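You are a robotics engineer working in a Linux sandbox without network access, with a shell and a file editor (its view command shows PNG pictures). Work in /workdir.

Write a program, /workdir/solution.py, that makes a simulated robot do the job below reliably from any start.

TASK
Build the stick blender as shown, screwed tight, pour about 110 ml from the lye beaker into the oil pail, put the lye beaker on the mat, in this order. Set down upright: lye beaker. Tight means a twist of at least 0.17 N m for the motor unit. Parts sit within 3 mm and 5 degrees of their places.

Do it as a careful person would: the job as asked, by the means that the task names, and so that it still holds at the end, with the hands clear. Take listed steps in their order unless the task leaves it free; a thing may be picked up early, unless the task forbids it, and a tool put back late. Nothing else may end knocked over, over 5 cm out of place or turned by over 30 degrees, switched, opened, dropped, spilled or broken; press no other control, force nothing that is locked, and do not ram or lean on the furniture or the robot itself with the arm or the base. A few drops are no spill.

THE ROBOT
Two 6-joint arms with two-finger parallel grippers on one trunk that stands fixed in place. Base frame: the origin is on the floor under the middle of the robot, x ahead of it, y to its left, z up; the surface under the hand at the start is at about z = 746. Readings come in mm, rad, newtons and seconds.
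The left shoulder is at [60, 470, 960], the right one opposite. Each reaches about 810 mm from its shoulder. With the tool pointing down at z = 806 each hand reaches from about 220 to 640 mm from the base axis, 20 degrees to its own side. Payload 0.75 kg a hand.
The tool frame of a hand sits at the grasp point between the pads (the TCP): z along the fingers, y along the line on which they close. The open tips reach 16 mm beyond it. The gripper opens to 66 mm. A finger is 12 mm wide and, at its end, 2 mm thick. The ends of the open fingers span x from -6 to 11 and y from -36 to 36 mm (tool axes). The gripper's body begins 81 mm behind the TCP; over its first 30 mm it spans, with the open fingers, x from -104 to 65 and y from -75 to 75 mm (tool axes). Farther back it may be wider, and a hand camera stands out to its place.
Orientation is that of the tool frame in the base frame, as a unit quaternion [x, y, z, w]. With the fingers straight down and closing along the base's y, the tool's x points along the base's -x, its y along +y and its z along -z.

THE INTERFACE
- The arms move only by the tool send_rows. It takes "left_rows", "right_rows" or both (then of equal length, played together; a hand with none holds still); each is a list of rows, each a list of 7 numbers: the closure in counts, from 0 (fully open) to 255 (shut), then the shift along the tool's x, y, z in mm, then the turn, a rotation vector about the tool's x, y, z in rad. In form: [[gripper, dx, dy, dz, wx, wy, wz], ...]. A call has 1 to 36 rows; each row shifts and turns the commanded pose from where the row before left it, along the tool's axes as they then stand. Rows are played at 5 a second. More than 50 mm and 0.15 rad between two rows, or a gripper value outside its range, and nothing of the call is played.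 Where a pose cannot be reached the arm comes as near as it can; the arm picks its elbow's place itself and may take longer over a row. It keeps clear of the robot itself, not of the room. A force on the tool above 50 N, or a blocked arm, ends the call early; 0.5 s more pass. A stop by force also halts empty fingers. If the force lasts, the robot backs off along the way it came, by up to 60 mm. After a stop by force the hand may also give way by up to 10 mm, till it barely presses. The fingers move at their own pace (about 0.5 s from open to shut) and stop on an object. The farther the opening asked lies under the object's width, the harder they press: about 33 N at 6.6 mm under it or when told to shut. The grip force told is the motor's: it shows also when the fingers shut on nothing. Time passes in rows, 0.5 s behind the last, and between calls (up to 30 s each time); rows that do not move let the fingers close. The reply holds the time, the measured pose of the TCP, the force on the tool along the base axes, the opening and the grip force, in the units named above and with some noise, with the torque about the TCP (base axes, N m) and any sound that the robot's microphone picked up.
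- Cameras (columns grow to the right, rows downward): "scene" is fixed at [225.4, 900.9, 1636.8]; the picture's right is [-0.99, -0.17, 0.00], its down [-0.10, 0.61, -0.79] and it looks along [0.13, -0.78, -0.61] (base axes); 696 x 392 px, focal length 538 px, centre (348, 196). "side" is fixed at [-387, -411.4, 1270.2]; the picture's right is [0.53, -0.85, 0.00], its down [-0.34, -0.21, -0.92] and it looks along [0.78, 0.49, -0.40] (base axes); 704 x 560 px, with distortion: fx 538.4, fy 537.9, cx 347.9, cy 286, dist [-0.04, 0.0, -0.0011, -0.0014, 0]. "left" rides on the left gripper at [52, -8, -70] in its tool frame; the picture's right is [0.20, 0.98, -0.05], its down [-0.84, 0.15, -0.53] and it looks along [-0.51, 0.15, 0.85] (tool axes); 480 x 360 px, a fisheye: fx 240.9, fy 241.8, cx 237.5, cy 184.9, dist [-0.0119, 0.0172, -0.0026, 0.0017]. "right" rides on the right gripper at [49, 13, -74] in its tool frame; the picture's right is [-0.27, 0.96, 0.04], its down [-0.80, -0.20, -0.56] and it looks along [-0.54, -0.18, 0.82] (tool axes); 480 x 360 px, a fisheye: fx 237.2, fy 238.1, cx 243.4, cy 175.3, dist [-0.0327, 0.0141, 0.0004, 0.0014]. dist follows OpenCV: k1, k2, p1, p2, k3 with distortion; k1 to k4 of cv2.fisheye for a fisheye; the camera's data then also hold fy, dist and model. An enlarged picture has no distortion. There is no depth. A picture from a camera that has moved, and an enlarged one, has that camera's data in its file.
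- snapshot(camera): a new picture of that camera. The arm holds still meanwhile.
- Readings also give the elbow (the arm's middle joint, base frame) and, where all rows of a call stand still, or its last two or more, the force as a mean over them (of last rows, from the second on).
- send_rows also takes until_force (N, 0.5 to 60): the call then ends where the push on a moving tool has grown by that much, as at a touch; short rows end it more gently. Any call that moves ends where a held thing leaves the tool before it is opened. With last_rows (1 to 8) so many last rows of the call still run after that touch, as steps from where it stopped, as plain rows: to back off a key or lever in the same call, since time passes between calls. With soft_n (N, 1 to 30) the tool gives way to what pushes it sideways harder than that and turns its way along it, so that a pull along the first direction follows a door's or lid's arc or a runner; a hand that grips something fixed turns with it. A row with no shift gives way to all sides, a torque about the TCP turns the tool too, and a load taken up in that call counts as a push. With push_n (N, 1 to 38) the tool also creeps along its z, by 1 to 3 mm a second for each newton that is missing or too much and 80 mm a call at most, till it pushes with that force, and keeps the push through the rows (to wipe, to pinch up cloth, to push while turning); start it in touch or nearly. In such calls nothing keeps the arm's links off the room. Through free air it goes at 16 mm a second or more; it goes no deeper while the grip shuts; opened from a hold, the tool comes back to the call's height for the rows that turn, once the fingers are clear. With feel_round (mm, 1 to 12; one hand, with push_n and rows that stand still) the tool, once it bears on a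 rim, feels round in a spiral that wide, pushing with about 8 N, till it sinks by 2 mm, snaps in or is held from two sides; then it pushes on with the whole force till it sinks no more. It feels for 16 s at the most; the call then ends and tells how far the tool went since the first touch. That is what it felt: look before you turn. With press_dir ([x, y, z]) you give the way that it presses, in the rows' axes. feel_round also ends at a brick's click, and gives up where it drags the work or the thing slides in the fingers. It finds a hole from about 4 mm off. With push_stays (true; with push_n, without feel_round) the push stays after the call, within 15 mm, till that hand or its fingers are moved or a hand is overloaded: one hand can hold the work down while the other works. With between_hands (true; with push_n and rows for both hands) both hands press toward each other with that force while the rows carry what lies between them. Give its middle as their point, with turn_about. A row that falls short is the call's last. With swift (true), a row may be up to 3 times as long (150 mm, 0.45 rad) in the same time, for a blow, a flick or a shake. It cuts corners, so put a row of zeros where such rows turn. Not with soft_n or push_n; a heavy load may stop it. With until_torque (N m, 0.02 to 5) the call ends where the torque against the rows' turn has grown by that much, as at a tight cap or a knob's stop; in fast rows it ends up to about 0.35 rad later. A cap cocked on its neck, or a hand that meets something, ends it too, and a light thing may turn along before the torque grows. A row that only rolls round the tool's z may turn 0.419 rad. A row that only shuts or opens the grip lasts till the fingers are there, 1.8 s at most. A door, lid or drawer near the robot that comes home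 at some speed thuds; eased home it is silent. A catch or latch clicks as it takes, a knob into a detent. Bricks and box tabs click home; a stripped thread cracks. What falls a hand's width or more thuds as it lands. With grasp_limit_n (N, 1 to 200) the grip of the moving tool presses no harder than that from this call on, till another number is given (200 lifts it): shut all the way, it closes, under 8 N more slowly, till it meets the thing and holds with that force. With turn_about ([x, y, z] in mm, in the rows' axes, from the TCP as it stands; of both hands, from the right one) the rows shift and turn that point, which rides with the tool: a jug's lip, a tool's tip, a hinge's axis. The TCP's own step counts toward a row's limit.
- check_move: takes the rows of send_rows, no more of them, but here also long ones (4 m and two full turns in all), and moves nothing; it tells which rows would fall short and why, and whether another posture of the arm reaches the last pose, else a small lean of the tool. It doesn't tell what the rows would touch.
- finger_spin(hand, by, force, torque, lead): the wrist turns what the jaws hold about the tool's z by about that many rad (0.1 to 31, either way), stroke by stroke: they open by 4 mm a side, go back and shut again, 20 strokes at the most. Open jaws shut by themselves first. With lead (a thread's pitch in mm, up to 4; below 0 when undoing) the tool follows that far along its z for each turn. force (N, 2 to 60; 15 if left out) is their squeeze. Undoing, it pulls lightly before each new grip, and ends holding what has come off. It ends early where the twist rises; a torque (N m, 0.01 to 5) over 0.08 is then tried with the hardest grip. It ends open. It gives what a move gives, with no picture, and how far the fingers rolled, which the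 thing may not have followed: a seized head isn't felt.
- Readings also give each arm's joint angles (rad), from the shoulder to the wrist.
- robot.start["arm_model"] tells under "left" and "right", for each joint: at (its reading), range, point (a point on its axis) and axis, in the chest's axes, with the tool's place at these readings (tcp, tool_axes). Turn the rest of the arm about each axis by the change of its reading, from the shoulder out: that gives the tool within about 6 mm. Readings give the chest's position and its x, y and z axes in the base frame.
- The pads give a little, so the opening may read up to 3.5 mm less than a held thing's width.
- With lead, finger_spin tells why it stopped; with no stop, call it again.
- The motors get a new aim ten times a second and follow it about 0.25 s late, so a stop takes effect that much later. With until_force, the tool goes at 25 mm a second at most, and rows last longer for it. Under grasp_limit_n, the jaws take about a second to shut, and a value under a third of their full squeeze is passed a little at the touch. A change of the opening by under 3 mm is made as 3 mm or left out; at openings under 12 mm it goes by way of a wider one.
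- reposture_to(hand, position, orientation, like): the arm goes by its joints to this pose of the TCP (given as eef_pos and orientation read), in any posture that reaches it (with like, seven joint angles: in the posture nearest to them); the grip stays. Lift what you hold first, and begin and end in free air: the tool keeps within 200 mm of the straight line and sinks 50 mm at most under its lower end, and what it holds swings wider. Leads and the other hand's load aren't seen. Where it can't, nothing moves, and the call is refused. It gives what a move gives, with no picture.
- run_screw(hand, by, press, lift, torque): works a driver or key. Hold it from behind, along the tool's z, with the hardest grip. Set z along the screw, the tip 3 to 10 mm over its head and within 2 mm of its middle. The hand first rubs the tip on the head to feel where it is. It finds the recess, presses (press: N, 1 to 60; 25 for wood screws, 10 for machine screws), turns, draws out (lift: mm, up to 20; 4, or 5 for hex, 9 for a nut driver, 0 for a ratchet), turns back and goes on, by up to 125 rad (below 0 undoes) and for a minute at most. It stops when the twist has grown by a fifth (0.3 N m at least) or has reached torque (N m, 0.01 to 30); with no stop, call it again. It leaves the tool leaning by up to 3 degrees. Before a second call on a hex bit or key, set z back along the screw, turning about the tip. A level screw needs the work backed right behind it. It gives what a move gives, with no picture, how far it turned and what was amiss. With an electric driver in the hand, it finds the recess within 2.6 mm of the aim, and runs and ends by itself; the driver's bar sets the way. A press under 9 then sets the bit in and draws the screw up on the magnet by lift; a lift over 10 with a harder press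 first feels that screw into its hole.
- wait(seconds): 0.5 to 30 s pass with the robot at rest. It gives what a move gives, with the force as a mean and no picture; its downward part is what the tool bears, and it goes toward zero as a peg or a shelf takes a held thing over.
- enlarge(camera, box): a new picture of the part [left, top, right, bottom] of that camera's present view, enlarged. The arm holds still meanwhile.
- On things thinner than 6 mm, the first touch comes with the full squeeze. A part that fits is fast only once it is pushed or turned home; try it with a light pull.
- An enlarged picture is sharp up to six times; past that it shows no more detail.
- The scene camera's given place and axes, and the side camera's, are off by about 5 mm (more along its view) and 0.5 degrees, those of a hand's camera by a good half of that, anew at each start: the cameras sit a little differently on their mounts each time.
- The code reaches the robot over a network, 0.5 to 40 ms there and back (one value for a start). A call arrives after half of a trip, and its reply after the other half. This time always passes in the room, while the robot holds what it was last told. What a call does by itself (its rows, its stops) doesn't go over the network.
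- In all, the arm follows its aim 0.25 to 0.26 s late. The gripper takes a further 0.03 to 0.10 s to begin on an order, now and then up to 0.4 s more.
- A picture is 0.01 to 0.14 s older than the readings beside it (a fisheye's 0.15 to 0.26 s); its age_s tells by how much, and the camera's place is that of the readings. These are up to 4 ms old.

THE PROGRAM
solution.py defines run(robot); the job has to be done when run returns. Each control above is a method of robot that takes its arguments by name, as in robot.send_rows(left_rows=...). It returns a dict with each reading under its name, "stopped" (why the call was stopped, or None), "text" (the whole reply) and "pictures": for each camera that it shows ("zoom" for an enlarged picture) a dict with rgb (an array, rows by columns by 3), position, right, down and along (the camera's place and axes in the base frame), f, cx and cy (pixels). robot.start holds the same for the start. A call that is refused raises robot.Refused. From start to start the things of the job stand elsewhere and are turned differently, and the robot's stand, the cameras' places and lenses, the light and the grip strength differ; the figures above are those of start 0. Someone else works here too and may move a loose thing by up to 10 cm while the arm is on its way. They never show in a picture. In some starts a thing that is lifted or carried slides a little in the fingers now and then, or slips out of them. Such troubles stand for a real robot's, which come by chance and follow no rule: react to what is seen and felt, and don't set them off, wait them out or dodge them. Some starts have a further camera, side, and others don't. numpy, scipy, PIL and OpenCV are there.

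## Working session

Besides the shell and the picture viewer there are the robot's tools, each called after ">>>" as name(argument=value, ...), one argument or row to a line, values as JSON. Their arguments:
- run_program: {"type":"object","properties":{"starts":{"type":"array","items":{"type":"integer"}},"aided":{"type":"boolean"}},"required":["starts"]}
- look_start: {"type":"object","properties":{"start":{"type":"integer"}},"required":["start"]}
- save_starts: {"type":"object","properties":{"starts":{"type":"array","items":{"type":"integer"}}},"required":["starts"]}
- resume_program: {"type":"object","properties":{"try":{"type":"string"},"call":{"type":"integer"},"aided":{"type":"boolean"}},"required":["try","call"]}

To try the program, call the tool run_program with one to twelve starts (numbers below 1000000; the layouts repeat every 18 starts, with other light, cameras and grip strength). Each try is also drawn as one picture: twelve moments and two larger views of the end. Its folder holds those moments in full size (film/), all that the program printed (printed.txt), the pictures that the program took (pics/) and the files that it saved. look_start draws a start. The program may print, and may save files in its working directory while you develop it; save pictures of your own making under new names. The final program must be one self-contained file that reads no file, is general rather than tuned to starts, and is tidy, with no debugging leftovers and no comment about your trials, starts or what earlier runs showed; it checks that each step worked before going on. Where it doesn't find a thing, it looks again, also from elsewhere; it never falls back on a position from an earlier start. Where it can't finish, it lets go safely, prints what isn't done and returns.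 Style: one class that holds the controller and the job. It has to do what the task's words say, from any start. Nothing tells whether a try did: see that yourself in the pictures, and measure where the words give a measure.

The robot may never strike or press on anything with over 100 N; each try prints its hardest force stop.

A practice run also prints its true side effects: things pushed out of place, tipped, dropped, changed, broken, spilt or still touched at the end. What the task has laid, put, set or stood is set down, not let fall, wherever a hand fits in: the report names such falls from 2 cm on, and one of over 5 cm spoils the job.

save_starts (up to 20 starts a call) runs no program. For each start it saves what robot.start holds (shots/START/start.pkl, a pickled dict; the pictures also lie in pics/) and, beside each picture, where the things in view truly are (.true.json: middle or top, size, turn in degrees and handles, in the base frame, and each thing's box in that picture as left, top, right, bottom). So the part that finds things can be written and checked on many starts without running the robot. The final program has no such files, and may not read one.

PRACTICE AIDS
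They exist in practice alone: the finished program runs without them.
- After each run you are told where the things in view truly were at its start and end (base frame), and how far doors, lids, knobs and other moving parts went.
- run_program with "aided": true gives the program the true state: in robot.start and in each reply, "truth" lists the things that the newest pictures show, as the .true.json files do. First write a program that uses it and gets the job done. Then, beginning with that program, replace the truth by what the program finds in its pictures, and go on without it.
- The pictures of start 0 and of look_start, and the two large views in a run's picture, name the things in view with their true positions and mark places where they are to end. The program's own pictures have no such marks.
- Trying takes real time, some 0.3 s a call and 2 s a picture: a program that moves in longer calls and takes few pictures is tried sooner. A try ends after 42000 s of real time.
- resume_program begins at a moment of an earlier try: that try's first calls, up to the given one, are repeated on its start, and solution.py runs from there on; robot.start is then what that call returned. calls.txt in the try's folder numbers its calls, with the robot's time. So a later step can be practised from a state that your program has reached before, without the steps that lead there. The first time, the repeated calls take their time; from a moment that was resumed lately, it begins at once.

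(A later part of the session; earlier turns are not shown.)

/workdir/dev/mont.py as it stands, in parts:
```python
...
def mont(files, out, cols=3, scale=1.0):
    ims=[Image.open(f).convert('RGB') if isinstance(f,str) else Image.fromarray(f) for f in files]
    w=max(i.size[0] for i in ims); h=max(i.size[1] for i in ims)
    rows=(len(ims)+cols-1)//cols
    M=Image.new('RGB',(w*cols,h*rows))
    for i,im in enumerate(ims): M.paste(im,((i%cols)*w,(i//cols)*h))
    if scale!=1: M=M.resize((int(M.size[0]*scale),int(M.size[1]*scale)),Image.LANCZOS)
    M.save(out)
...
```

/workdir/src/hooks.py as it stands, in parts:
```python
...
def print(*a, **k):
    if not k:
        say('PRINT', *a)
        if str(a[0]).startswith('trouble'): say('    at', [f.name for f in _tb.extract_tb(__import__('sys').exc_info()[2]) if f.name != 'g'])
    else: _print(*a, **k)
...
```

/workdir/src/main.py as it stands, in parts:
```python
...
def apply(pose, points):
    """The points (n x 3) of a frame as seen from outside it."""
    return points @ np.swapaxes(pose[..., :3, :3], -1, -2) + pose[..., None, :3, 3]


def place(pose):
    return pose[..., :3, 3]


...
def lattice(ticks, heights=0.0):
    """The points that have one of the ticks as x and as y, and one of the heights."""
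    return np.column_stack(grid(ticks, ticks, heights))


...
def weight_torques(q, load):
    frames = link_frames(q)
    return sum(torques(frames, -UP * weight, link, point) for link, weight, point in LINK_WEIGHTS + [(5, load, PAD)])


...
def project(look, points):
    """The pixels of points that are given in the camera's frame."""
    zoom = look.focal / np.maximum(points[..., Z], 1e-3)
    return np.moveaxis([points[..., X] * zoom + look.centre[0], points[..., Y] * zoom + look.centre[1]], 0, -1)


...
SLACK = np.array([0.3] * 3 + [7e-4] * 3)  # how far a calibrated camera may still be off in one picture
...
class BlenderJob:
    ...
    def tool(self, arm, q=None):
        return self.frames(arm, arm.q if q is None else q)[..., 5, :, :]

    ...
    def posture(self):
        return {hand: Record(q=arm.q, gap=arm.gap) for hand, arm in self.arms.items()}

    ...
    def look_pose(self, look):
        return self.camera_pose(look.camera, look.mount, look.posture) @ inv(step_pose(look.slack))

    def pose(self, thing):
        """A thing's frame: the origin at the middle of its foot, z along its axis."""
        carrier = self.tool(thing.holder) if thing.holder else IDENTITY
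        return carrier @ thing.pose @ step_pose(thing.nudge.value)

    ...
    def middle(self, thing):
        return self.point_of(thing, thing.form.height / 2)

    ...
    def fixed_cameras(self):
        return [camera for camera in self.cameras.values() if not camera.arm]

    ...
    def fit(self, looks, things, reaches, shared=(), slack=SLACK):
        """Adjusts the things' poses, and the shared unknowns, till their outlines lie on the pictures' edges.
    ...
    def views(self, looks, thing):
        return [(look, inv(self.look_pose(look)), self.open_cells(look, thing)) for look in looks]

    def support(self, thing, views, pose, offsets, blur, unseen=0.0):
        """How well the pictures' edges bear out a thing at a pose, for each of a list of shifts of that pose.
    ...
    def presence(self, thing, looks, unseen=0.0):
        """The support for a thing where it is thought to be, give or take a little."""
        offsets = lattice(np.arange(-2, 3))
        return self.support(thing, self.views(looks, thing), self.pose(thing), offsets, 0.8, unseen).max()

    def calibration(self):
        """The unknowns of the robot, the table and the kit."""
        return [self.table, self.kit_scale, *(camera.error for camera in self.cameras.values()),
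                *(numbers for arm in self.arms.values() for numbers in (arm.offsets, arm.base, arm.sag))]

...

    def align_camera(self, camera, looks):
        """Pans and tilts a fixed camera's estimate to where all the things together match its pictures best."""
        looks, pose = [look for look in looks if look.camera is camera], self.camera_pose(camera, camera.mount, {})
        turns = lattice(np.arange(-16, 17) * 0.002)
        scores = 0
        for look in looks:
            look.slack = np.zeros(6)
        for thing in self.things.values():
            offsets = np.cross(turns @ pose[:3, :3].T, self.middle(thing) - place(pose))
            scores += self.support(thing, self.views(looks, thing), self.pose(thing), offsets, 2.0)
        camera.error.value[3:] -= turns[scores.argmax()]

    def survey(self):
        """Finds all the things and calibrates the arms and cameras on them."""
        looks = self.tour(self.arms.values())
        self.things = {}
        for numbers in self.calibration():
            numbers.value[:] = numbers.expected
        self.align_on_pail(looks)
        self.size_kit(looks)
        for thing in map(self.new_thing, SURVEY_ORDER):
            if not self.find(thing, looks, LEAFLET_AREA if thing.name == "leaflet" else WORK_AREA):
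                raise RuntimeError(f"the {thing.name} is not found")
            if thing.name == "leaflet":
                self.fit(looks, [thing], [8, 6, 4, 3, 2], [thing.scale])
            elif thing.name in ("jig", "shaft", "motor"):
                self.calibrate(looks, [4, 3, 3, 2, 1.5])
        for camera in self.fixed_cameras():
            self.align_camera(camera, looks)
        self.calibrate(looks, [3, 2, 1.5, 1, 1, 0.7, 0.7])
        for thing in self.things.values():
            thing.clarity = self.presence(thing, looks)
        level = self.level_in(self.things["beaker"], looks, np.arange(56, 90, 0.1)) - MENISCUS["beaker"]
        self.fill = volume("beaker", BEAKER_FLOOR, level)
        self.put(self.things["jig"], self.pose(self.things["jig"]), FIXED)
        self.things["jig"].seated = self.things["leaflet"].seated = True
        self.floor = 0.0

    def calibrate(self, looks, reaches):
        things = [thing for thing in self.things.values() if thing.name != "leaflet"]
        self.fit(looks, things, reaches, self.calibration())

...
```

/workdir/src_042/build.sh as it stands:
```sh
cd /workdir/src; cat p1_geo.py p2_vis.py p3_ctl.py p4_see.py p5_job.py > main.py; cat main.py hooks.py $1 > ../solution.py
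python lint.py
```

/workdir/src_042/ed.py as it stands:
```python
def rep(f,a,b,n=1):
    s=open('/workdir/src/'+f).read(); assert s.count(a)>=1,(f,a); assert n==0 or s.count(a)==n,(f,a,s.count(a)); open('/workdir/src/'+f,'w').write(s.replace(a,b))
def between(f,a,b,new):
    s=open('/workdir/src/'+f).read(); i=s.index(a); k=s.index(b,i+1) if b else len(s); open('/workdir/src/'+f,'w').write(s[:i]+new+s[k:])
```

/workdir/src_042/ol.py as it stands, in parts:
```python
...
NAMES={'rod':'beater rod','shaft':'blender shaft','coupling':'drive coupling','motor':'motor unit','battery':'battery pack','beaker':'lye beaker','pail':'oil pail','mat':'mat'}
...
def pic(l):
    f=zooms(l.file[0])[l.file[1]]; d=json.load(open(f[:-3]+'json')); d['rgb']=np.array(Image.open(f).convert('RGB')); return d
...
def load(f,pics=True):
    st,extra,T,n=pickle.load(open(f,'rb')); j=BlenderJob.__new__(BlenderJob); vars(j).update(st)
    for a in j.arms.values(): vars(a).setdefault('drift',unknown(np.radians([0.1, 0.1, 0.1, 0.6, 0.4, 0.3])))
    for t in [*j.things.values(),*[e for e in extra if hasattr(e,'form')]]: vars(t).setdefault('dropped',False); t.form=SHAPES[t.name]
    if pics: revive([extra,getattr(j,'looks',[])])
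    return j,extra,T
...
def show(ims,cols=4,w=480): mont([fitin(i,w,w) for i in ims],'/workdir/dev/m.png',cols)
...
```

```bash
cd /workdir/src && cat > t7.py <<'E'
from ol import *
for s in (122,104,92,98):
    d=f'/workdir/runs/044_start{s}/st/'
    j,e,T=load(sorted(glob.glob(d+'*_mount.pkl'))[0],False)
    print(s,'table',j.table.value)
    for h,a in j.arms.items(): print(' ',h,'off',np.degrees(a.offsets.value),'base',a.base.value,'sag',1e3*a.sag.value,'cam',j.cameras[h].error.value*[1,1,1,57,57,57])
d='/workdir/runs/044_start122/st/'
for f in sorted(glob.glob(d+'*_find_in_hand.pkl')+glob.glob(d+'*_mount.pkl')):
    j,e,T=load(f,False); a=j.arms['left']; print(os.path.basename(f),'q',a.q,'drift',np.degrees(a.drift.value))
E
python t7.py
```

```text
122 table [749.35]
  left off [-1.49  0.59 -0.82  4.25  2.7  -0.45] base [ 0.46 -2.39 -4.46] sag [ 0.   -1.23  1.54 12.73  2.12  0.  ] cam [-3.34  0.28  3.79  0.43  0.14  0.12]
  right off [-0.02 -0.06 -0.26  0.3   1.73  0.57] base [ 2.01 -0.01  3.78] sag [ 0.    0.28  1.06  0.91 -0.65  0.  ] cam [-0.4   0.18 -3.49  0.13 -0.19 -0.14]
104 table [746.62]
  left off [-1.18  0.09 -0.19  4.44  2.14 -0.04] base [ 3.78 -4.13  0.75] sag [0.   0.19 2.16 4.65 0.94 0.  ] cam [-3.1   1.59 -0.97  0.12  0.03  0.07]
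  right off [-0.2  -0.15 -0.12  0.33  1.7   0.72] base [0.71 1.53 0.15] sag [0.   0.24 0.83 1.03 0.42 0.  ] cam [ 2.25 -1.13  7.44 -0.01 -0.09 -0.06]
92 table [735.89]
  left off [-0.28  0.34 -0.55  3.05 -0.06 -2.03] base [-0.17 -6.84  1.47] sag [ 0.    0.07  2.27 -1.    1.42  0.  ] cam [ 0.13 -2.93  2.6   0.11  0.01 -0.07]
  right off [ 1.23  0.21 -0.2  -6.06 -0.18 -2.59] base [ 0.98  7.17 -0.12] sag [0.   0.45 2.96 2.23 2.65 0.  ] cam [-1.77  1.5  -0.11  0.15 -0.08 -0.05]
98 table [744.83]
  left off [ 0.89 -0.11  0.08 -2.53 -0.75 -1.3 ] base [-1.59 -0.17 -0.11] sag [ 0.   -0.1   1.7  -7.06  0.57  0.  ] cam [-3.34 -4.03  0.22  0.3  -0.09 -0.1 ]
  right off [-0.69 -0.07  0.24  1.49  0.24  2.19] base [ 0.54 -3.12  0.88] sag [ 0.   -0.05  1.13 -1.74 -3.59  0.  ] cam [ 3.04 -3.35  5.92 -0.1   0.14  0.14]
021_mount.pkl q [ 0.   -0.45  1.76  0.    1.29  0.  ] drift [0. 0. 0. 0. 0. 0.]
032_find_in_hand.pkl q [-0.21  0.42  1.59 -0.79  1.25  1.94] drift [0. 0. 0. 0. 0. 0.]
033_find_in_hand.pkl q [-0.21  0.42  1.64 -0.79  1.22  1.97] drift [-0.04 -0.    0.08 -0.02  0.36  0.03]
034_find_in_hand.pkl q [-0.21  0.46  1.64 -0.8   1.18  2.  ] drift [-0.01 -0.06  0.06  0.13  0.5   0.05]
036_mount.pkl q [ 0.   -0.45  1.75 -0.    1.29  0.  ] drift [0. 0. 0. 0. 0. 0.]
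045_find_in_hand.pkl q [-0.12  0.38  1.48 -1.02  1.53  1.93] drift [0. 0. 0. 0. 0. 0.]
046_find_in_hand.pkl q [-0.12  0.39  1.52 -1.05  1.52  1.97] drift [-0.06 -0.03  0.01 -0.27  0.31  0.14]
047_find_in_hand.pkl q [-0.12  0.68  1.65 -1.1   1.29  2.32] drift [-0.07 -0.03  0.02 -0.16  0.39  0.13]
049_mount.pkl q [ 0.   -0.45  1.76 -0.    1.3   0.  ] drift [0. 0. 0. 0. 0. 0.]
077_mount.pkl q [ 0.   -0.44  1.75 -0.    1.3   0.01] drift [0. 0. 0. 0. 0. 0.]
096_find_in_hand.pkl q [-0.97  0.48  1.94  1.51  1.45 -2.4 ] drift [0. 0. 0. 0. 0. 0.]
097_find_in_hand.pkl q [-0.99  0.54  1.94  1.51  1.48 -2.46] drift [-0.   -0.02 -0.03  0.74 -0.04  0.01]
098_find_in_hand.pkl q [-1.    0.6   1.93  1.51  1.5  -2.54] drift [ 0.25 -0.   -0.02  1.22 -0.02  0.21]
100_mount.pkl q [ 0.   -0.44  1.75  0.    1.29  0.  ] drift [0. 0. 0. 0. 0. 0.]
105_find_in_hand.pkl q [-0.86  0.09  2.31 -1.14 -1.13  0.65] drift [0. 0. 0. 0. 0. 0.]
106_find_in_hand.pkl q [-0.89  0.14  2.33 -1.13 -1.19  0.57] drift [ 0.09  0.05 -0.04  1.01 -0.07  0.4 ]
107_find_in_hand.pkl q [-0.89  0.31  2.35 -1.07 -1.3   0.39] drift [ 0.05 -0.01 -0.09  1.   -0.11  0.08]
117_find_in_hand.pkl q [-1.29  0.49  1.5   1.    1.76 -2.12] drift [0. 0. 0. 0. 0. 0.]
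119_find_in_hand.pkl q [-0.84  0.03  2.26 -1.48 -0.84  0.95] drift [0. 0. 0. 0. 0. 0.]
120_find_in_hand.pkl q [-0.83  0.08  2.27 -1.39 -0.86  0.82] drift [ 0.08  0.03  0.07  0.04 -0.71  0.32]
121_find_in_hand.pkl q [-0.83  0.17  2.29 -1.28 -0.9   0.67] drift [ 0.05  0.02  0.05 -0.05 -0.43  0.22]
123_mount.pkl q [ 0.01 -0.45  1.76 -0.01  1.29  0.01] drift [0. 0. 0. 0. 0. 0.]
126_find_in_hand.pkl q [-0.13  0.05  1.74  2.04 -1.21 -1.57] drift [0. 0. 0. 0. 0. 0.]
127_find_in_hand.pkl q [-0.14  0.06  1.79  2.02 -1.18 -1.51] drift [ 0.09 -0.12 -0.07  0.15 -0.11 -0.05]
128_find_in_hand.pkl q [-0.13  0.09  1.85  1.97 -1.13 -1.42] drift [ 0.05 -0.07 -0.05 -0.17  0.03 -0.03]
139_find_in_hand.pkl q [-0.76  0.18  1.46  0.17  1.06  0.62] drift [-0.01  0.02  0.01  0.31  0.04  0.29]
146_find_in_hand.pkl q [-1.07  0.89  1.04  0.72  0.77 -1.98] drift [ 0.15  0.11 -0.01  0.95 -0.52  0.1 ]
```

```bash
cd /workdir/src && cat > t8.py <<'E'
from ol import *
ims=[]
for s,ns in ((122,('032','046','097')),(104,None)):
    d=f'/workdir/runs/044_start{s}/st/'
    F=[d+n+'_find_in_hand.pkl' for n in ns] if ns else sorted(glob.glob(d+'*_find_in_hand.pkl'))[1:9:3]
    for f in F:
        j,(t,L),T=load(f); a=t.holder
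        l=[l for l in L if l.camera.arm is a][0]
        im=pic(l)['rgb'].copy(); seen=inv(j.look_pose(l))@j.tool(a)
        P=np.array([[x,y*a.gap/2,z] for y in (-1,1) for x,z in ((-3,16),(9,16),(3,16),(3,9.5),(3,0))])
        for u in project(l,apply(seen,P)): cv2.circle(im,tuple(u.astype(int).tolist()),3,(255,0,255),-1)
        ims.append(im); print(s,t.name,a.gap,place(l.mount),im.shape)
show(ims,3,420)
E
rm -f ../dev/m.png; python t8.py
```

```text
122 rod 6.1 [ 48.5  -15.23 -74.92] (480, 480, 3)
122 shaft 22.0 [ 48.13 -15.38 -74.7 ] (480, 480, 3)
122 coupling 16.2 [ 48.2  -15.28 -74.8 ] (480, 480, 3)
104 rod 6.2 [ 53.09  -9.14 -70.23] (480, 480, 3)
104 shaft 22.3 [ 53.05  -9.17 -70.35] (480, 480, 3)
104 coupling 16.7 [ 52.56  -9.07 -70.21] (480, 480, 3)
```

View /workdir/dev/m.png

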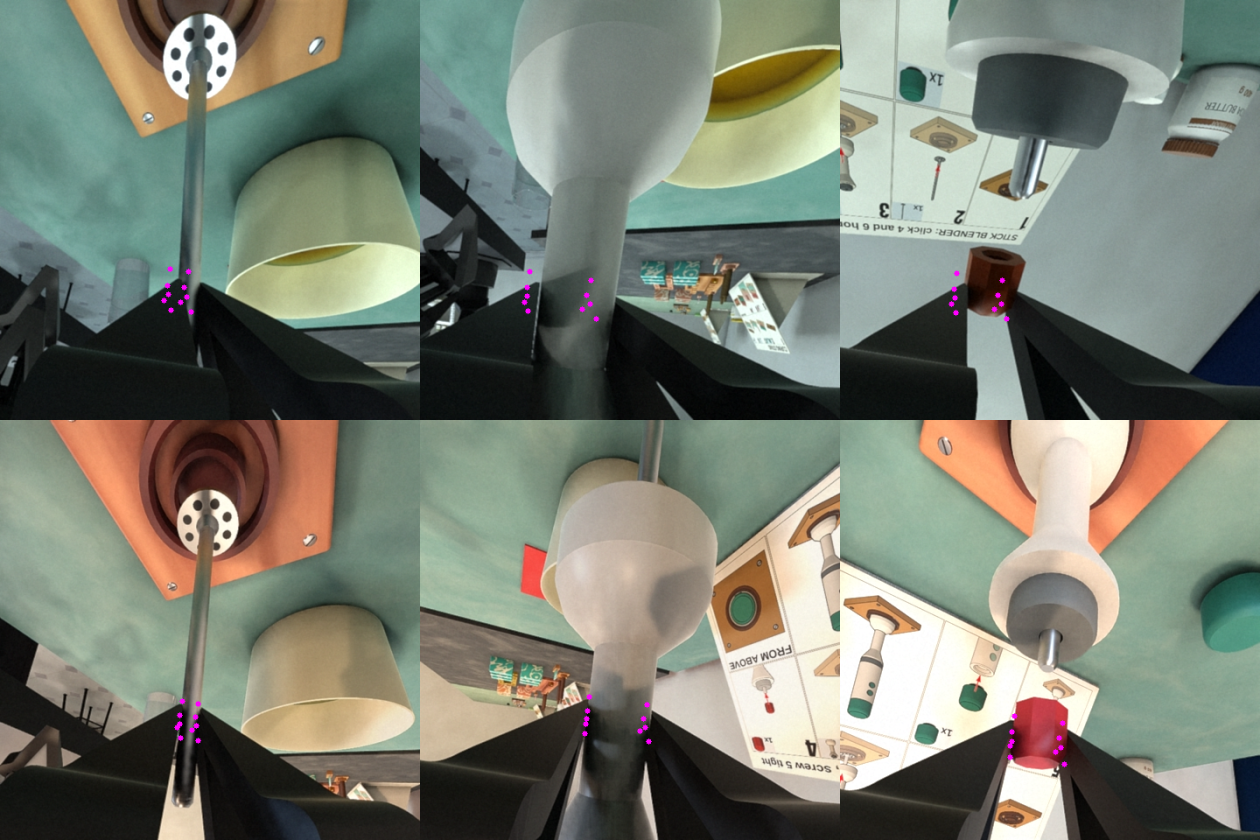

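```bash
cd /workdir/src && for d in ../runs/03[3-9]_* ../runs/04*; do grep -E 'measure_held' $d/log.txt 2>/dev/null | sed -E 's/ +/ /g; s/\[ /[/g; s/.*pad \[([^]]*)\] ([a-z]+).*/\2 \1/' | awk -v d=$d '!s[$1]++ && ($1=="rod"||$1=="shaft"||$1=="beaker"){print d,$0}'; done | python -c "
import sys,numpy as np
L=[l.split() for l in sys.stdin]
for n in ('rod','shaft','beaker'):
    A=np.array([[float(x) for x in l[2:4]] for l in L if l[1]==n]); print(n,len(A),A.std(0).round(2),np.percentile(abs(A),[50,90,97,100],axis=0).T)
print([l for l in L if abs(float(l[2]))>3.5 or abs(float(l[3]))>2.4])"; grep -l 'close_on False' ../runs/03[3-9]_*/log.txt ../runs/04*/log.txt; sed -n 1,258p p2_vis.py
```

```text
rod 63 [1.04 0.75] [[0.8   1.68  2.042 3.5  ]
 [0.4   1.18  1.528 3.   ]]
shaft 63 [1.3  0.76] [[0.6   1.86  2.324 7.1  ]
 [0.4   1.1   1.284 3.7  ]]
beaker 45 [1.59 0.77] [[1.    3.04  3.868 4.5  ]
 [0.4   1.26  1.704 2.6  ]]
[['../runs/034_start47', 'beaker', '-4.5', '0.5', '55.8'], ['../runs/037_start38', 'shaft', '3.7', '1.2', '69.2'], ['../runs/037_start52', 'beaker', '-3.8', '0.6', '56.'], ['../runs/037_start56', 'beaker', '-0.1', '2.6', '48.6'], ['../runs/042_start81', 'beaker', '-3.9', '0.3', '54.9'], ['../runs/044_start122', 'rod', '-0.5', '-3.', '109.6'], ['../runs/044_start122', 'shaft', '7.1', '-3.7', '69.8']]
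../runs/044_start122/log.txt

# -------------------------------------------------------------------------------------- the things

RING, WALL = 1, 2  # a corner of a profile shows as a circle; the wall above it shows as a contour


def shape(profile=(), slab=None):
    """A body of revolution (rows of radius, height, marks) and/or a slab (half width, half depth, height)."""
    profile = np.array(profile, float).reshape(-1, 3)
    corners = np.vstack([profile[:, :2]] + ([] if slab is None else [[np.hypot(*slab[:2]), slab[2]]]))
    radius, height = corners.max(0)
    return Record(profile=profile, slab=None if slab is None else np.array(slab, float),
                  radius=radius, height=height, extent=max(radius, height / 2))


SHAPES = {
    "pail": shape([(0, 0, 0), (64, 0, WALL), (74, 95.3, RING), (72, 95.3, 0), (62, 3, 0), (0, 3, 0)]),
    "jig": shape([(38, 16, RING | WALL), (38, 26, RING), (33, 26, RING), (31, 16, 0), (21, 16, WALL), (21, 28, 0),
                  (17.5, 28, 0), (16.5, 24, 0), (0, 24, 0)], slab=(64.8, 64.8, 14.6)),
    "mat": shape(slab=(65, 65, 3)),
    "leaflet": shape(slab=(143, 198, 0.5)),
    "shaft": shape([(28, 0, 0), (30, 0, RING | WALL), (30, 18, RING | WALL), (26, 28, WALL), (12.5, 40, RING | WALL),
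                    (12.5, 95, RING | WALL), (26, 124, 0), (26, 128, RING), (18, 128, RING | WALL), (18, 138.5, 0),
                    (16.5, 140, RING), (4.5, 140, RING), (4.5, 120, 0)]),
    "motor": shape([(0, 14, 0), (19, 14, 0), (19.5, 0, 0), (27, 0, RING | WALL), (27, 13.5, RING | WALL),
                    (27, 125, RING), (19.4, 125, RING), (18, 115, 0), (0, 115, 0)]),
    "battery": shape([(0, 0, 0), (17, 0, 0), (17, 10, 0), (27, 10, RING | WALL), (27, 43, 0), (22, 48, RING),
                      (0, 48, 0)]),
    "rod": shape([(0, 0, 0), (16, 0, 0), (16, 3, RING), (6, 3, 0), (4, 9, WALL), (4, 143.5, RING), (2.3, 146, 0),
                  (0, 146, 0)]),
    "coupling": shape([(0, 9, 0), (4.4, 0, RING), (9.6, 0, RING | WALL), (9.6, 17.5, 0), (7.6, 20, RING), (0, 20, 0)]),
    "beaker": shape([(25.3, 0, RING | WALL), (28, 95.6, RING)]),
}
# The shaft with the motor screwed on, and the rod and the coupling inside, can be carried as one body.
SHAPES["body"] = shape(np.vstack([SHAPES["shaft"].profile[:7], SHAPES["motor"].profile[3:] + [0, 128, 0]]))

BEAKER_FLOOR = 1.3
MENISCUS = {"beaker": 0.7, "pail": 2.3}  # how far the still liquid climbs the wall
LIP_HEAD = 1.8  # how high the lye stands over the lip when it stops running
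LEAFLET_STANCE = shift(UP * 127) @ turn(Y, -1.025)

# How freely a fit may shift and turn a thing along its own axes.
STANDING = (20, 20, 0, 0, 0, 0)
SQUARE = (20, 20, 0, 0, 0, 0.3)
LYING = (0, 20, 20, 0.3, 0, 0)
LEANING = (20, 20, 20, 0.1, 0.1, 0.1)
HELD = (10, 1.5, 10, 0.015, 0.1, 0)
SEATED = (0.8, 0.8, 2, 0.008, 0.008, 0)
FIXED = (0.3, 0.3, 0.3, 0, 0, 0)


def lying_stance(form, scale):
    """The pose of a body of revolution that lies on its side, with its middle over the origin."""
    radii, upper = form.profile[:, 0], form.profile[:, 1] > form.height / 2
    foot, top = radii[~upper].max(), radii[upper].max()
    tipped = turn(Y, np.pi / 2 + (foot - top) / form.height)
    return shift(UP * scale * (foot + top) / 2) @ tipped @ shift(-UP * scale * form.height / 2)


def end_for_end(form, scale):
    """The pose that swaps the foot and the top of a shape."""
    return shift(UP * form.height * scale) @ turn(X, np.pi)


def bore(vessel, level):
    """A vessel's inner radius at a level."""
    return 61.7 + 0.108 * level if vessel == "pail" else 24.3 + 0.0284 * level


def volume(vessel, low, high):
    """The ml between two levels in an upright vessel."""
    return np.pi * bore(vessel, (low + high) / 2) ** 2 * (high - low) / 1000


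def beaker_keeps(tilt):
    """The ml that stay in the beaker when it is tilted that far."""
    levels, lip = np.arange(BEAKER_FLOOR + 0.5, 95), SHAPES["beaker"].height
    radii = bore("beaker", levels)
    depths = ((lip - levels) * np.cos(tilt)[..., None] + LIP_HEAD) / np.sin(tilt)[..., None]
    chord = np.clip((radii[-1] - depths) / radii, -1, 1)
    return (radii ** 2 * (np.arccos(chord) - chord * np.sqrt(1 - chord ** 2))).sum(-1) / 1000


def outline(form, eye, spacing):
    """Points on the edges that a shape turns to the eye, and the edges' directions, in the shape's frame."""
    points, directions = [], []

    def add_line(start, end):
        count = max(2, int(norm(end - start) / spacing))
        points.append(start + np.outer((np.arange(count) + 0.5) / count, end - start))
        directions.append(np.tile(unit(end - start), (count, 1)))

    bearing = np.arctan2(eye[Y], eye[X])
    for (radius, z, marks), (next_radius, next_z, _) in zip(form.profile, np.roll(form.profile, -1, 0)):
        if int(marks) & RING:
            angles = bearing + np.linspace(0, 2 * np.pi, max(4, int(2 * np.pi * radius / spacing)), endpoint=False)
            points.append(radius * spoke(angles) + z * UP)
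            directions.append(spoke(angles + np.pi / 2))
        if int(marks) & WALL:
            grazing = (radius + (next_radius - radius) / (next_z - z) * (eye[Z] - z)) / (norm(eye[:2]) + 1e-9)
            for side in (-1, 1) if abs(grazing) < 1 else ():
                out = spoke(bearing + side * np.arccos(grazing))
                add_line(radius * out + z * UP, next_radius * out + next_z * UP)
    if form.slab is not None:
        corners = form.slab * [[1, 1, 1], [-1, 1, 1], [-1, -1, 1], [1, -1, 1]]
        for start, end in zip(corners, np.roll(corners, 1, 0)):
            add_line(start, end)
    points, directions = np.vstack(points), np.vstack(directions)
    shown = ~hides(form, points, eye)
    return points[shown], directions[shown]


def hides(form, points, eye, swell=-0.05):
    """Which of the points a shape hides from the eye; all is given in the shape's frame."""
    rays = unit(eye - points)
    (x, y, z), (dx, dy, dz) = points.T[..., None], rays.T[..., None]
    (radius, low), (next_radius, high) = form.profile[:-1, :2].T, form.profile[1:, :2].T
    high = np.where(high == low, high + 0.05, high)
    slope = (next_radius - radius) / (high - low)
    width = radius + swell + slope * (z - low)
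    a, b, c = dx * dx + dy * dy - (slope * dz) ** 2, x * dx + y * dy - width * slope * dz, x * x + y * y - width ** 2
    hidden = np.zeros(len(points), bool)
    with np.errstate(all="ignore"):
        for side in (-1, 1):
            way = (side * np.sqrt(b * b - a * c) - b) / a
            hidden |= ((way > 1.5) & ((z + way * dz - low) * (z + way * dz - high) < 0)).any(1)
        if form.slab is not None:
            faces = np.array([form.slab * [-1, -1, 0] - points, form.slab - points]) / rays
            hidden |= faces.max(0).min(1) > np.maximum(faces.min(0).max(1), 1.5)
    return hidden


def distance_to(form, points):
    """How far points (in the shape's frame) are from the cylinders and the box that enclose a shape."""
    def beyond(*excess):
        return np.sqrt(sum(np.maximum(part, 0) ** 2 for part in excess)) + np.minimum(np.maximum.reduce(excess), 0)

    x, y, z = np.moveaxis(points, -1, 0)
    across = np.hypot(x, y)
    distances = [beyond(across - max(radius, next_radius), np.maximum(low - z, z - high))
                 for (radius, low, _), (next_radius, high, _) in zip(form.profile, form.profile[1:]) if high > low]
    if form.slab is not None:
        distances.append(beyond(abs(x) - form.slab[X], abs(y) - form.slab[Y], np.maximum(-z, z - form.slab[Z])))
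    return np.minimum.reduce(distances)


def behind_balls(points, eye, centres, radii):
    """Which of the points the balls hide from the eye."""
    rays, centres = points - eye, centres - eye
    along = unit(rays) @ centres.T
    inside = (centres ** 2).sum(1) - along ** 2 < radii ** 2
    return (inside & (along > 1.5 * radii) & (along < norm(rays, axis=-1)[..., None])).any(-1)


# ------------------------------------------------------------------------------------ the pictures

COLOUR_STEP = 0.02  # of the Lab values that a picture keeps
FIELD_LEVELS = 6


def picture_pose(picture):
    pose = shift(picture["position"])
    axes = np.column_stack([picture["right"], picture["down"], picture["along"]])
    pose[:3, :3] = Rotation.from_matrix(axes).as_matrix()
    return pose


def develop(picture):
    """The colours of an enlarged picture and, from fine to coarse, its fields of edge directions.

    A field holds the doubled angle of the edges' normals as a vector, 127 long at a clear edge.
    """
    colours = cv2.cvtColor(picture["rgb"].astype(np.float32) / 255, cv2.COLOR_RGB2Lab)
    colours = cv2.GaussianBlur(colours, (0, 0), 0.9) * np.float32([1, 1.3, 1.3])
    dx, dy = cv2.Sobel(colours, -1, 1, 0) / 8, cv2.Sobel(colours, -1, 0, 1) / 8
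    energy = (dx * dx + dy * dy).sum(2)
    grain = max(0.3, float(np.sqrt(np.median(energy[colours[..., 0] >= np.percentile(colours[..., 0], 30)]))))
    ridge = np.maximum(np.sqrt(energy) - cv2.GaussianBlur(np.sqrt(energy), (0, 0), 3) - grain / 2, 0) ** 2
    sharpness = ridge / (ridge + (grain + 0.15) ** 2) / (energy + 1e-6)
    field = np.dstack([(dx * dx - dy * dy).sum(2), 2 * (dx * dy).sum(2)]) * sharpness[..., None]
    fields = []
    for level in range(FIELD_LEVELS):
        strong = field * max(2, 1.2 * 2 ** level)
        fields.append((127 * strong / np.sqrt(1 + (strong ** 2).sum(2, keepdims=True))).astype(np.int8))
        field = cv2.pyrDown(field)
    return Record(colours=(colours / COLOUR_STEP).astype(np.int16), fields=fields, grain=grain, focal=picture["f"],
                  centre=np.array([picture["cx"], picture["cy"]]) - 0.5, size=np.array(energy.shape[::-1]))


def project(look, points):
    """The pixels of points that are given in the camera's frame."""
    zoom = look.focal / np.maximum(points[..., Z], 1e-3)
    return np.moveaxis([points[..., X] * zoom + look.centre[0], points[..., Y] * zoom + look.centre[1]], 0, -1)


def in_frame(look, pixels):
    column, row = pixels[..., 0], pixels[..., 1]
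    return (column > 3) & (row > 3) & (column < look.size[0] - 4) & (row < look.size[1] - 4)


def near_frame(look, point, reach):
    """Whether a picture shows anything within reach of a point that is given in the camera's frame."""
    span = reach * look.focal / max(point[Z], 1)
    return (abs(project(look, point) - look.size / 2) <= look.size / 2 + span).all()


def edge_normals(look, points, directions):
    along = unit(project(look, points + 0.1 * directions) - project(look, points))
    return along[:, ::-1] * [-1, 1]


def colours_at(look, pixels):
    spots = pixels.reshape(len(pixels), -1, 2).astype(np.float32)
    colours = cv2.remap(look.colours, spots, None, cv2.INTER_LINEAR, borderMode=cv2.BORDER_REPLICATE)
    return colours.reshape(pixels.shape[:-1] + (3,)) * COLOUR_STEP


def edge_support(look, pixels, normals, blur):
    """From -1 to 1: whether an edge with that normal runs within about blur pixels of each place."""
    level = int(np.clip(np.round(np.log2(blur) + 0.6), 0, FIELD_LEVELS - 1))
    field = look.fields[level]
    column, row = (np.moveaxis(pixels, -1, 0) / 2 ** level + 0.5).astype(int)
    found = field.reshape(-1, 2).take(row * field.shape[1] + column, axis=0, mode="clip")
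    nx, ny = normals.T
    return (found[..., 0] * (nx * nx - ny * ny) + found[..., 1] * (2 * nx * ny)) / 127


def nearest_edges(look, pixels, normals, reach):
    """How many pixels along each normal the likeliest edge lies, and how clear it is (0 to 1)."""
    steps = np.arange(-int(2.5 * reach) - 3, int(2.5 * reach) + 4)
    spots = (pixels[:, None, None] + steps[:, None, None] * normals[:, None, None]
             + np.array([-2.0, 0.0, 2.0])[:, None] * (normals[:, ::-1] * [1, -1])[:, None, None])
    strips = colours_at(look, spots)
    across = norm((strips[:, 2:] - strips[:, :-2]).mean(2), axis=2) / 2
    lengthwise = norm(strips[:, 2:-2, 2] - strips[:, 2:-2, 0], axis=2) / 4
    before, middle, after = across[:, :-2], across[:, 1:-1], across[:, 2:]
    peaks = (middle >= before) & (middle > after) & (middle > 2 * lengthwise)
    clearness = peaks * np.clip(middle / (3 * look.grain) - 0.5, 0, 1)
    best = (np.sqrt(middle) * clearness * np.exp(-0.5 * (steps[2:-2] / reach) ** 2)).argmax(1)
    before, middle, after, clearness = np.array([before, middle, after, clearness])[:, np.arange(len(best)), best]
    fraction = (before - after) / np.minimum(2 * (before + after) - 4 * middle, -1e-6)
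    return steps[2:-2][best] + np.clip(fraction, -0.5, 0.5), clearness


def edge_equations(sight, seen, reach):
    """For each edge point of a sight: how its pixel moves across the edge as the thing shifts and turns in the
    camera's frame, how far it should move, its weight, and how well it lies on an edge (0 to 1)."""
    look = sight.look
    points = apply(seen, sight.points)
    normals = edge_normals(look, points, sight.directions @ seen[:3, :3].T)
    pixels_per_mm = look.focal / points[:, Z]
    reach = np.clip(reach * np.median(pixels_per_mm), 1.2, 25)
    offsets, clearness = nearest_edges(look, project(look, points), normals, reach)
    gradient = np.column_stack([normals, -(normals * points[:, :2]).sum(1) / points[:, Z]]) * pixels_per_mm[:, None]
    agreement = clearness / (1 + (offsets / (0.7 * reach)) ** 2) ** 2
    variance = 1 + (0.6 * pixels_per_mm) ** 2
    return np.column_stack([gradient, np.cross(points, gradient)]), offsets, agreement / variance, agreement
```

```bash
cd /workdir/src && cat > t8.py <<'E'
from ol import *
ims=[cv2.resize(np.array(Image.open(f).convert('RGB')),None,fx=1.3,fy=1.3) for s in (122,104) for f in sorted(glob.glob(f'/workdir/runs/044_start{s}/pics/000_*.png')) if 'left' in f or 'right' in f]
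mont(ims,'/workdir/dev/m.png',2)
E
rm -f ../dev/m.png; python t8.py; ls ../runs/044_start122/pics | head
```

```text
000_left.json
000_left.png
000_right.json
000_right.png
000_scene.json
000_scene.png
000_side.json
000_side.png
002_zoom.json
002_zoom.png
```

View /workdir/dev/m.png

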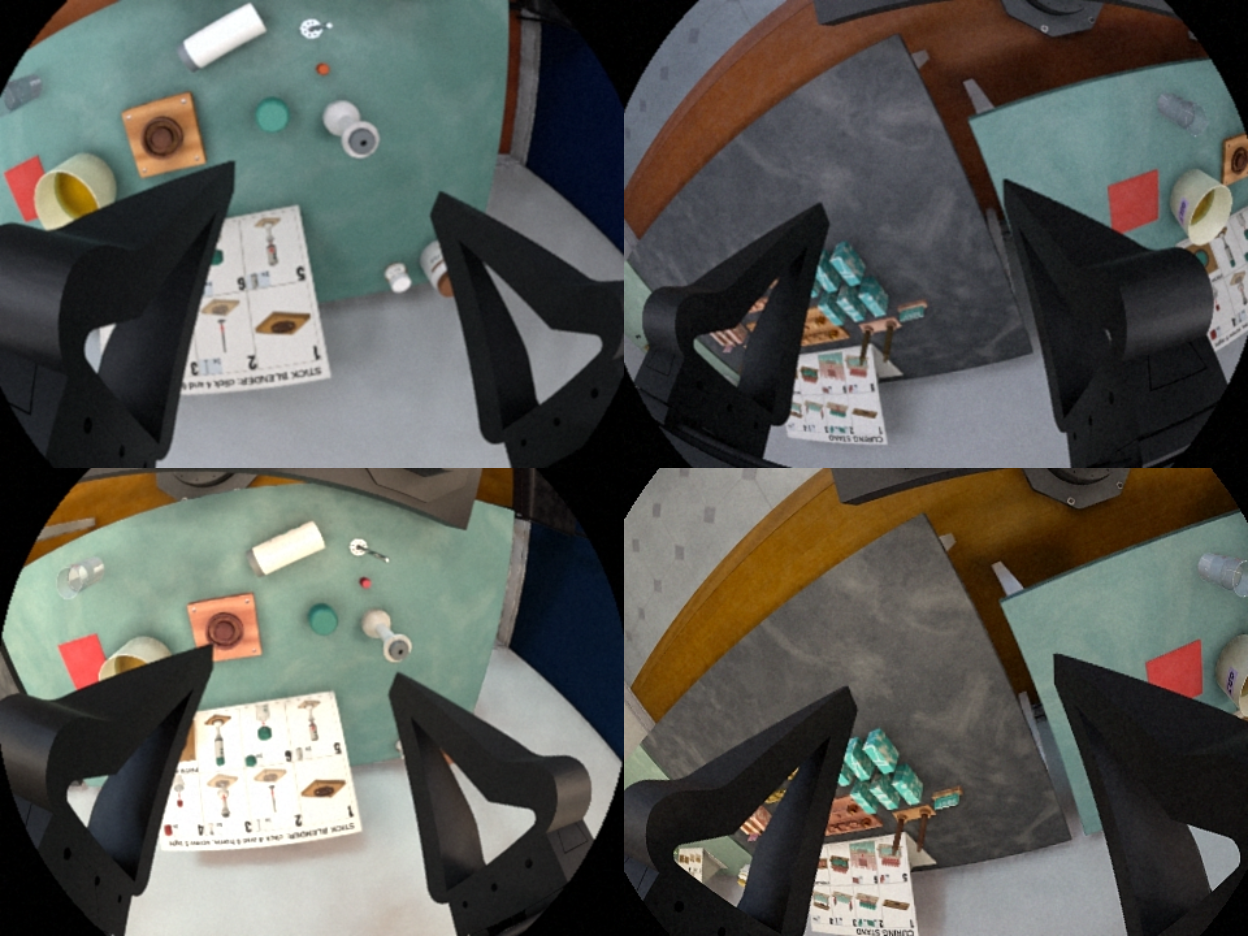

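```bash
cd /workdir/src && ls ../runs/044_start122/st | head -22 | tr '\n' ' '; cat > t9.py <<'E'
from ol import *
for s in (122,104):
    j,(t,L,_),T=load(glob.glob(f'/workdir/runs/044_start{s}/st/020_level_in.pkl')[0])
    st={}
    for l in L:
        if l.camera.name=='left': st.setdefault(tuple(l.posture['left'].q.round(2)),[]).append(l)
    for q,ls in st.items():
        print(np.array(q),'W',weight_torques(np.array(q),0)[3:5],len(ls),'pres',np.array([j.presence(t,ls) for t in j.things.values()]),'slack',np.mean([l.slack for l in ls],0)*[1,1,1,1e3,1e3,1e3])
E
python t9.py
```

```text
001_find.pkl 002_find.pkl 003_find.pkl 004_find.pkl 005_find.pkl 006_find.pkl 007_find.pkl 008_find.pkl 009_find.pkl 010_presence.pkl 011_presence.pkl 012_presence.pkl 013_presence.pkl 014_presence.pkl 015_presence.pkl 016_presence.pkl 017_presence.pkl 018_presence.pkl 019_presence.pkl 020_level_in.pkl 021_mount.pkl 022_presence.pkl [ 0.14 -0.35  2.14 -0.75  1.17  2.76] W [ 0.44 -0.03] 4 pres [0.53 0.64 0.51 0.38 0.   0.64 0.4  0.44 0.5  0.45] slack [-0.35  0.69  0.22 -1.68  0.07 -0.53]
[-0.84 -0.14  1.5   0.17  1.45  1.16] W [-0.    0.24] 3 pres [0.59 0.57 0.71 0.39 0.   0.42 0.   0.   0.   0.29] slack [-0.52  0.95  1.09 -1.58  1.8  -3.86]
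[-0.72  0.52  0.82 -0.02  1.83  0.15] W [0.03 0.09] 4 pres [0.63 0.59 0.45 0.5  0.27 0.53 0.38 0.   0.   0.25] slack [ 0.44 -0.33  0.02  0.72  0.72  0.43]
[-1.54  0.56  0.92  0.58  1.77 -2.5 ] W [-0.38 -0.12] 4 pres [ 0.13  0.06 -0.01  0.06  0.03  0.01  0.03  0.    0.05  0.1 ] slack [-0.2  -0.04  0.05  0.15 -0.57 -0.15]
[-1.29 -0.78  2.36  0.35  0.98 -1.94] W [-0.28  0.29] 4 pres [ 0.13  0.07  0.    0.1   0.01  0.06 -0.    0.05  0.    0.17] slack [-0.1  -0.12 -0.08  0.38 -0.28 -0.12]
[ 0.13  0.51  1.04 -0.69  1.75  2.48] W [ 0.43 -0.14] 4 pres [0.66 0.65 0.   0.32 0.37 0.6  0.43 0.33 0.59 0.41] slack [ 0.27 -0.16 -0.39  0.32 -0.03  0.79]
[-0.16 -0.18  1.82 -0.52  1.2   2.6 ] W [0.35 0.08] 4 pres [0.62 0.63 0.51 0.31 0.3  0.59 0.63 0.52 0.59 0.53] slack [-0.05  0.14 -0.01 -0.34 -0.02  0.06]
[-0.87 -0.17  1.53  0.18  1.44  1.13] W [-0.01  0.25] 3 pres [0.61 0.58 0.71 0.19 0.   0.4  0.   0.   0.   0.41] slack [ 0.31  0.14  0.08 -0.2   0.7   0.04]
[-1.25 -0.77  2.33  0.32  0.99 -1.87] W [-0.27  0.3 ] 5 pres [0.57 0.61 0.74 0.5  0.   0.63 0.   0.37 0.12 0.43] slack [-0.25  0.38  0.   -0.99 -0.56 -0.71]
[ 0.14 -0.89  2.44 -0.66  1.35  0.55] W [0.41 0.19] 5 pres [0.59 0.61 0.46 0.35 0.59 0.64 0.45 0.4  0.19 0.43] slack [ 0.17 -0.56 -0.21  1.23  0.91 -1.05]
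[ 0.14  0.48  1.08 -0.69  1.75  2.49] W [ 0.43 -0.15] 4 pres [0.66 0.64 0.   0.22 0.44 0.6  0.41 0.43 0.59 0.46] slack [-0.05  0.13 -0.06 -0.59 -0.46  0.54]
[-1.54  0.55  0.88  0.58  1.8  -2.48] W [-0.37 -0.11] 4 pres [0.61 0.65 0.73 0.46 0.57 0.35 0.5  0.13 0.1  0.47] slack [ 0.05 -0.52  0.24  1.62 -0.13  1.2 ]
```

```bash
cd /workdir/src && cat > t9.py <<'E'
from ol import *
from multiprocessing import Pool
def one(f):
    try: j,(t,L,_),T=load(f)
    except Exception as e: return None
    st={}
    for l in L:
        st.setdefault((l.camera.name,*(l.posture[l.camera.name].q.round(1) if l.camera.arm else ())),[]).append(l)
    m=[]
    for q,ls in st.items():
        a=np.array([[j.support(t,v,j.pose(t),np.zeros((1,3)),0.8,u)[0] for u in (0,1)] for t in j.things.values() for v in [j.views(ls,t)]])
        w=1-(a[:,1]-a[:,0]); m.append((round(a[:,0].sum()/w.sum(),2),round(w.sum(),1),q[0]))
    return f.split('/')[3][1:].replace('_start','/')+' '+' '.join('%.2f(%.1f%s)'%(a,b,c[:2]) for a,b,c in sorted(m)[:3] if a<0.36)
F=sorted(glob.glob('/workdir/runs/0[34]*/st/0[12]?_level_in.pkl'))
print(len(F))
print('; '.join(filter(None,Pool(2).map(one,F))))
E
time python t9.py
```

```text
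87
32/16 0.15(6.3sc); 32/17 ; 32/23 ; 32/24 ; 32/26 ; 32/31 ; 32/33 ; 32/36 ; 34/16 0.25(6.2sc); 34/33 ; 34/37 ; 34/38 ; 34/39 ; 34/40 ; 34/43 0.33(3.8sc); 34/45 ; 34/46 ; 34/47 ; 34/48 ; 34/50 ; 36/16 ; 36/38 ; 36/43 ; 36/51 ; 36/52 ; 36/53 ; 36/54 ; 36/55 ; 36/56 ; 36/59 ; 36/60 ; 36/62 ; 37/16 ; 37/38 ; 37/43 ; 37/51 ; 37/52 ; 37/53 ; 37/54 ; 37/55 ; 37/56 ; 37/59 ; 37/60 ; 37/62 ; 40/63 ; 40/64 ; 40/65 ; 40/66 ; 40/67 ; 40/68 ; 41/69 ; 41/70 ; 41/71 ; 41/72 ; 41/73 ; 41/74 ; 41/75 ; 41/76 ; 42/77 ; 42/78 ; 42/79 ; 42/80 ; 42/81 ; 42/82 ; 42/83 ; 42/84 ; 42/85 ; 42/86 ; 42/87 ; 42/88 ; 43/80 ; 43/86 0.20(8.1le); 43/89 ; 43/90 ; 43/91 ; 44/100 ; 44/104 ; 44/116 ; 44/122 0.01(8.2le) 0.06(6.2le); 44/92 ; 44/93 ; 44/94 ; 44/95 ; 44/96 ; 44/97 ; 44/98 ; 44/99 
real	4m21.756s
user	8m13.812s
sys	0m3.385s
```

```bash
cd /workdir/src && cp -r /workdir/src /workdir/src_044 && python - <<'E'
from ed import *
between('p4_see.py','    def align_camera(self, camera, looks):','    def survey(self):','''    def align_station(self, looks):
        """Pans and tilts the pictures from one place to where all the things together match them best."""
        for look in looks:
            look.slack = np.zeros(6)
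        pose, turns, scores = self.look_pose(looks[0]), lattice(np.arange(-26, 27) * 0.0025), 0
        for thing in self.things.values():
            offsets = np.cross(turns @ pose[:3, :3].T, self.middle(thing) - place(pose))
            scores += self.support(thing, self.views(looks, thing), self.pose(thing), offsets, 2.0)
        for look in looks:
            look.slack[3:] = turns[scores.argmax()]

''')
rep('p4_see.py','''        for camera in self.fixed_cameras():
            self.align_camera(camera, looks)
        self.calibrate(looks, [3, 2, 1.5, 1, 1, 0.7, 0.7])
''','''        eyes = np.array([place(self.look_pose(look)) for look in looks])
        for station in np.unique(norm(eyes[:, None] - eyes, axis=-1) < 15, axis=0):
            self.align_station(list(itertools.compress(looks, station)))
        for looseness in (20, 6, 2):
            self.calibrate(looks, [3, 2.5, 2], looseness)
        self.calibrate(looks, [1.5, 1, 1, 0.7, 0.7])
''')
rep('p4_see.py','''    def calibrate(self, looks, reaches):''','''    def calibrate(self, looks, reaches, looseness=1):''')
rep('p4_see.py','''        self.fit(looks, things, reaches, self.calibration())''','''        self.fit(looks, things, reaches, self.calibration(), SLACK * looseness)''')
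E
sh build.sh; grep -n "def survey" -B3 main.py | head; cat > t10.py <<'E'
from ol import *
from multiprocessing import Pool
def one(n):
    j,(t,L,_),T=load(glob.glob('/workdir/runs/0%s/st/0[12]?_level_in.pkl'%n.replace('/','_start'))[0])
    old={h:j.cameras[h].error.value[:3].copy() for h in j.arms}; fill=j.fill
    for l in L: l.slack=np.zeros(6)
    j.tour=lambda a:L; t0=time.time(); j.survey()
    N=list(NAMES); A=np.array([j.middle(j.things[n])[:2] for n in N])@[1,1j]; B=np.array([T[NAMES[n]].get('centre',T[NAMES[n]].get('top'))[:2] for n in N])@[1,1j]
    return '%s %.0fs err %.1f fill %.1f %.1f clar %.2f '%(n,time.time()-t0,abs(np.polyval(np.polyfit(B,A,1),B)-A).max(),fill,j.fill,np.mean([t.clarity for t in j.things.values()]))+' '.join(str((j.cameras[h].error.value[:3]-old[h]).round(1)) for h in j.arms)
for r in Pool(2).imap(one,sys.argv[1:]): print(r,flush=True)
E
time python t10.py 44/122 43/86 44/104 32/16 42/86 44/92 44/95 42/81
```

```text
LINT unused {'profile'}
1209-        for look in looks:
1210-            look.slack[3:] = turns[scores.argmax()]
1211-
1212:    def survey(self):multiprocessing.pool.RemoteTraceback: 
"""
Traceback (most recent call last):
  File "/workdir/src/t10.py", line 9, in one
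    return '%s %.0fs err %.1f fill %.1f %.1f clar %.2f '%(n,time.time()-t0,abs(np.polyval(np.polyfit(B,A,1),B)-A).max(),fill,j.fill,np.mean([t.clarity for t in j.things.values()]))+' '.join(str((j.cameras[h].error.value[:3]-old[h]).round(1)) for h in j.arms)
           ~~~~~~~~~~~~~~~~~~~~~~~~~~~~~~~~~~~~~~~~~~~~~^~~~~~~~~~~~~~~~~~~~~~~~~~~~~~~~~~~~~~~~~~~~~~~~~~~~~~~~~~~~~~~~~~~~~~~~~~~~~~~~~~~~~~~~~~~~~~~~~~~~~~~~~~~~~~~~~~~~~~~~~~~~
TypeError: must be real number, not NoneType
"""

The above exception was the direct cause of the following exception:

Traceback (most recent call last):
  File "/workdir/src/t10.py", line 10, in <module>
    for r in Pool(2).imap(one,sys.argv[1:]): print(r,flush=True)
             ~~~~~~~~~~~~^^^^^^^^^^^^^^^^^^
TypeError: must be real number, not NoneType

real	1m3.818s
user	2m5.225s
sys	0m1.022s
```

```bash
cd /workdir/src && sed -i 's/fill=j.fill/fill=np.mean([t.clarity for t in j.things.values()])/; s/fill %.1f %.1f clar %.2f/clar %.3f fill %.1f clar %.3f/' t10.py && time python t10.py 44/122 43/86 44/104 32/16 42/86 44/92 44/95 42/81
```

```text
44/122 63s err 0.6 clar 0.465 fill 121.1 clar 0.544 [-3.4 -5.2  2.2] [ 0.2 -0.3  0.4]
43/86 67s err 0.8 clar 0.487 fill 119.6 clar 0.537 [-0.1 -0.5  1. ] [-0.2 -0.  -0.5]
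44/104 67s err 0.6 clar 0.547 fill 120.0 clar 0.548 [ 0.  -0.  -0.2] [-0. -0. -0.]
32/16 65s err 0.5 clar 0.553 fill 119.6 clar 0.576 [ 0.   0.  -0.1] [-0.1 -0.  -0.1]
42/86 62s err 0.5 clar 0.550 fill 120.7 clar 0.565 [-0.1  0.  -0.1] [-0.1 -0.1 -0.5]
44/92 65s err 0.5 clar 0.561 fill 120.0 clar 0.559 [ 0.  0. -0.] [ 0. -0.  0.]
44/95 65s err 0.9 clar 0.573 fill 119.4 clar 0.572 [ 0. -0.  0.] [-0.  -0.1  0.1]
42/81 61s err 1.0 clar 0.551 fill 114.9 clar 0.551 [-0.  0. -0.] [-0.  0. -0.]
real	4m27.780s
user	8m47.618s
sys	0m2.507s
```

```bash
cd /workdir/src && cat > t8.py <<'E'
from ol import *
J,(t,L,_),T=load('/workdir/runs/044_start122/st/020_level_in.pkl')
for l in L: l.slack=np.zeros(6)
J.tour=lambda a:L; J.survey()
for h,a in J.arms.items(): print(' ',h,'off',np.degrees(a.offsets.value),'base',a.base.value,'sag',1e3*a.sag.value,'cam',J.cameras[h].error.value*[1,1,1,57,57,57])
ims=[]
d=f'/workdir/runs/044_start122/st/'
for n in ('032','046','097'):
        j,(t,L),T=load(d+n+'_find_in_hand.pkl'); a=t.holder; j.cameras['left'].error.value[:]=J.cameras['left'].error.value
        l=[l for l in L if l.camera.arm is a][0]
        im=pic(l)['rgb'].copy(); seen=inv(j.look_pose(l))@j.tool(a)
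        P=np.array([[x,y*a.gap/2,z] for y in (-1,1) for x,z in ((-3,16),(9,16),(3,16),(3,9.5),(3,0))])
        for u in project(l,apply(seen,P)): cv2.circle(im,tuple(u.astype(int).tolist()),3,(255,0,255),-1)
        ims.append(im[220:420,100:380])
show(ims,3,420)
E
rm -f ../dev/m.png; python t8.py
```

```text
  left off [-1.16  0.23 -0.19  4.48  2.13  0.09] base [ 1.66 -4.11  1.51] sag [ 0.   -0.24  2.11  3.79  1.39  0.  ] cam [-6.72 -4.9   5.97  0.12 -0.01  0.04]
  right off [ 0.01 -0.09 -0.21  0.29  1.71  0.6 ] base [ 1.88  0.18 -0.07] sag [ 0.    0.24  0.94  0.32 -1.01  0.  ] cam [-0.24 -0.16 -3.1   0.12 -0.2  -0.15]
```

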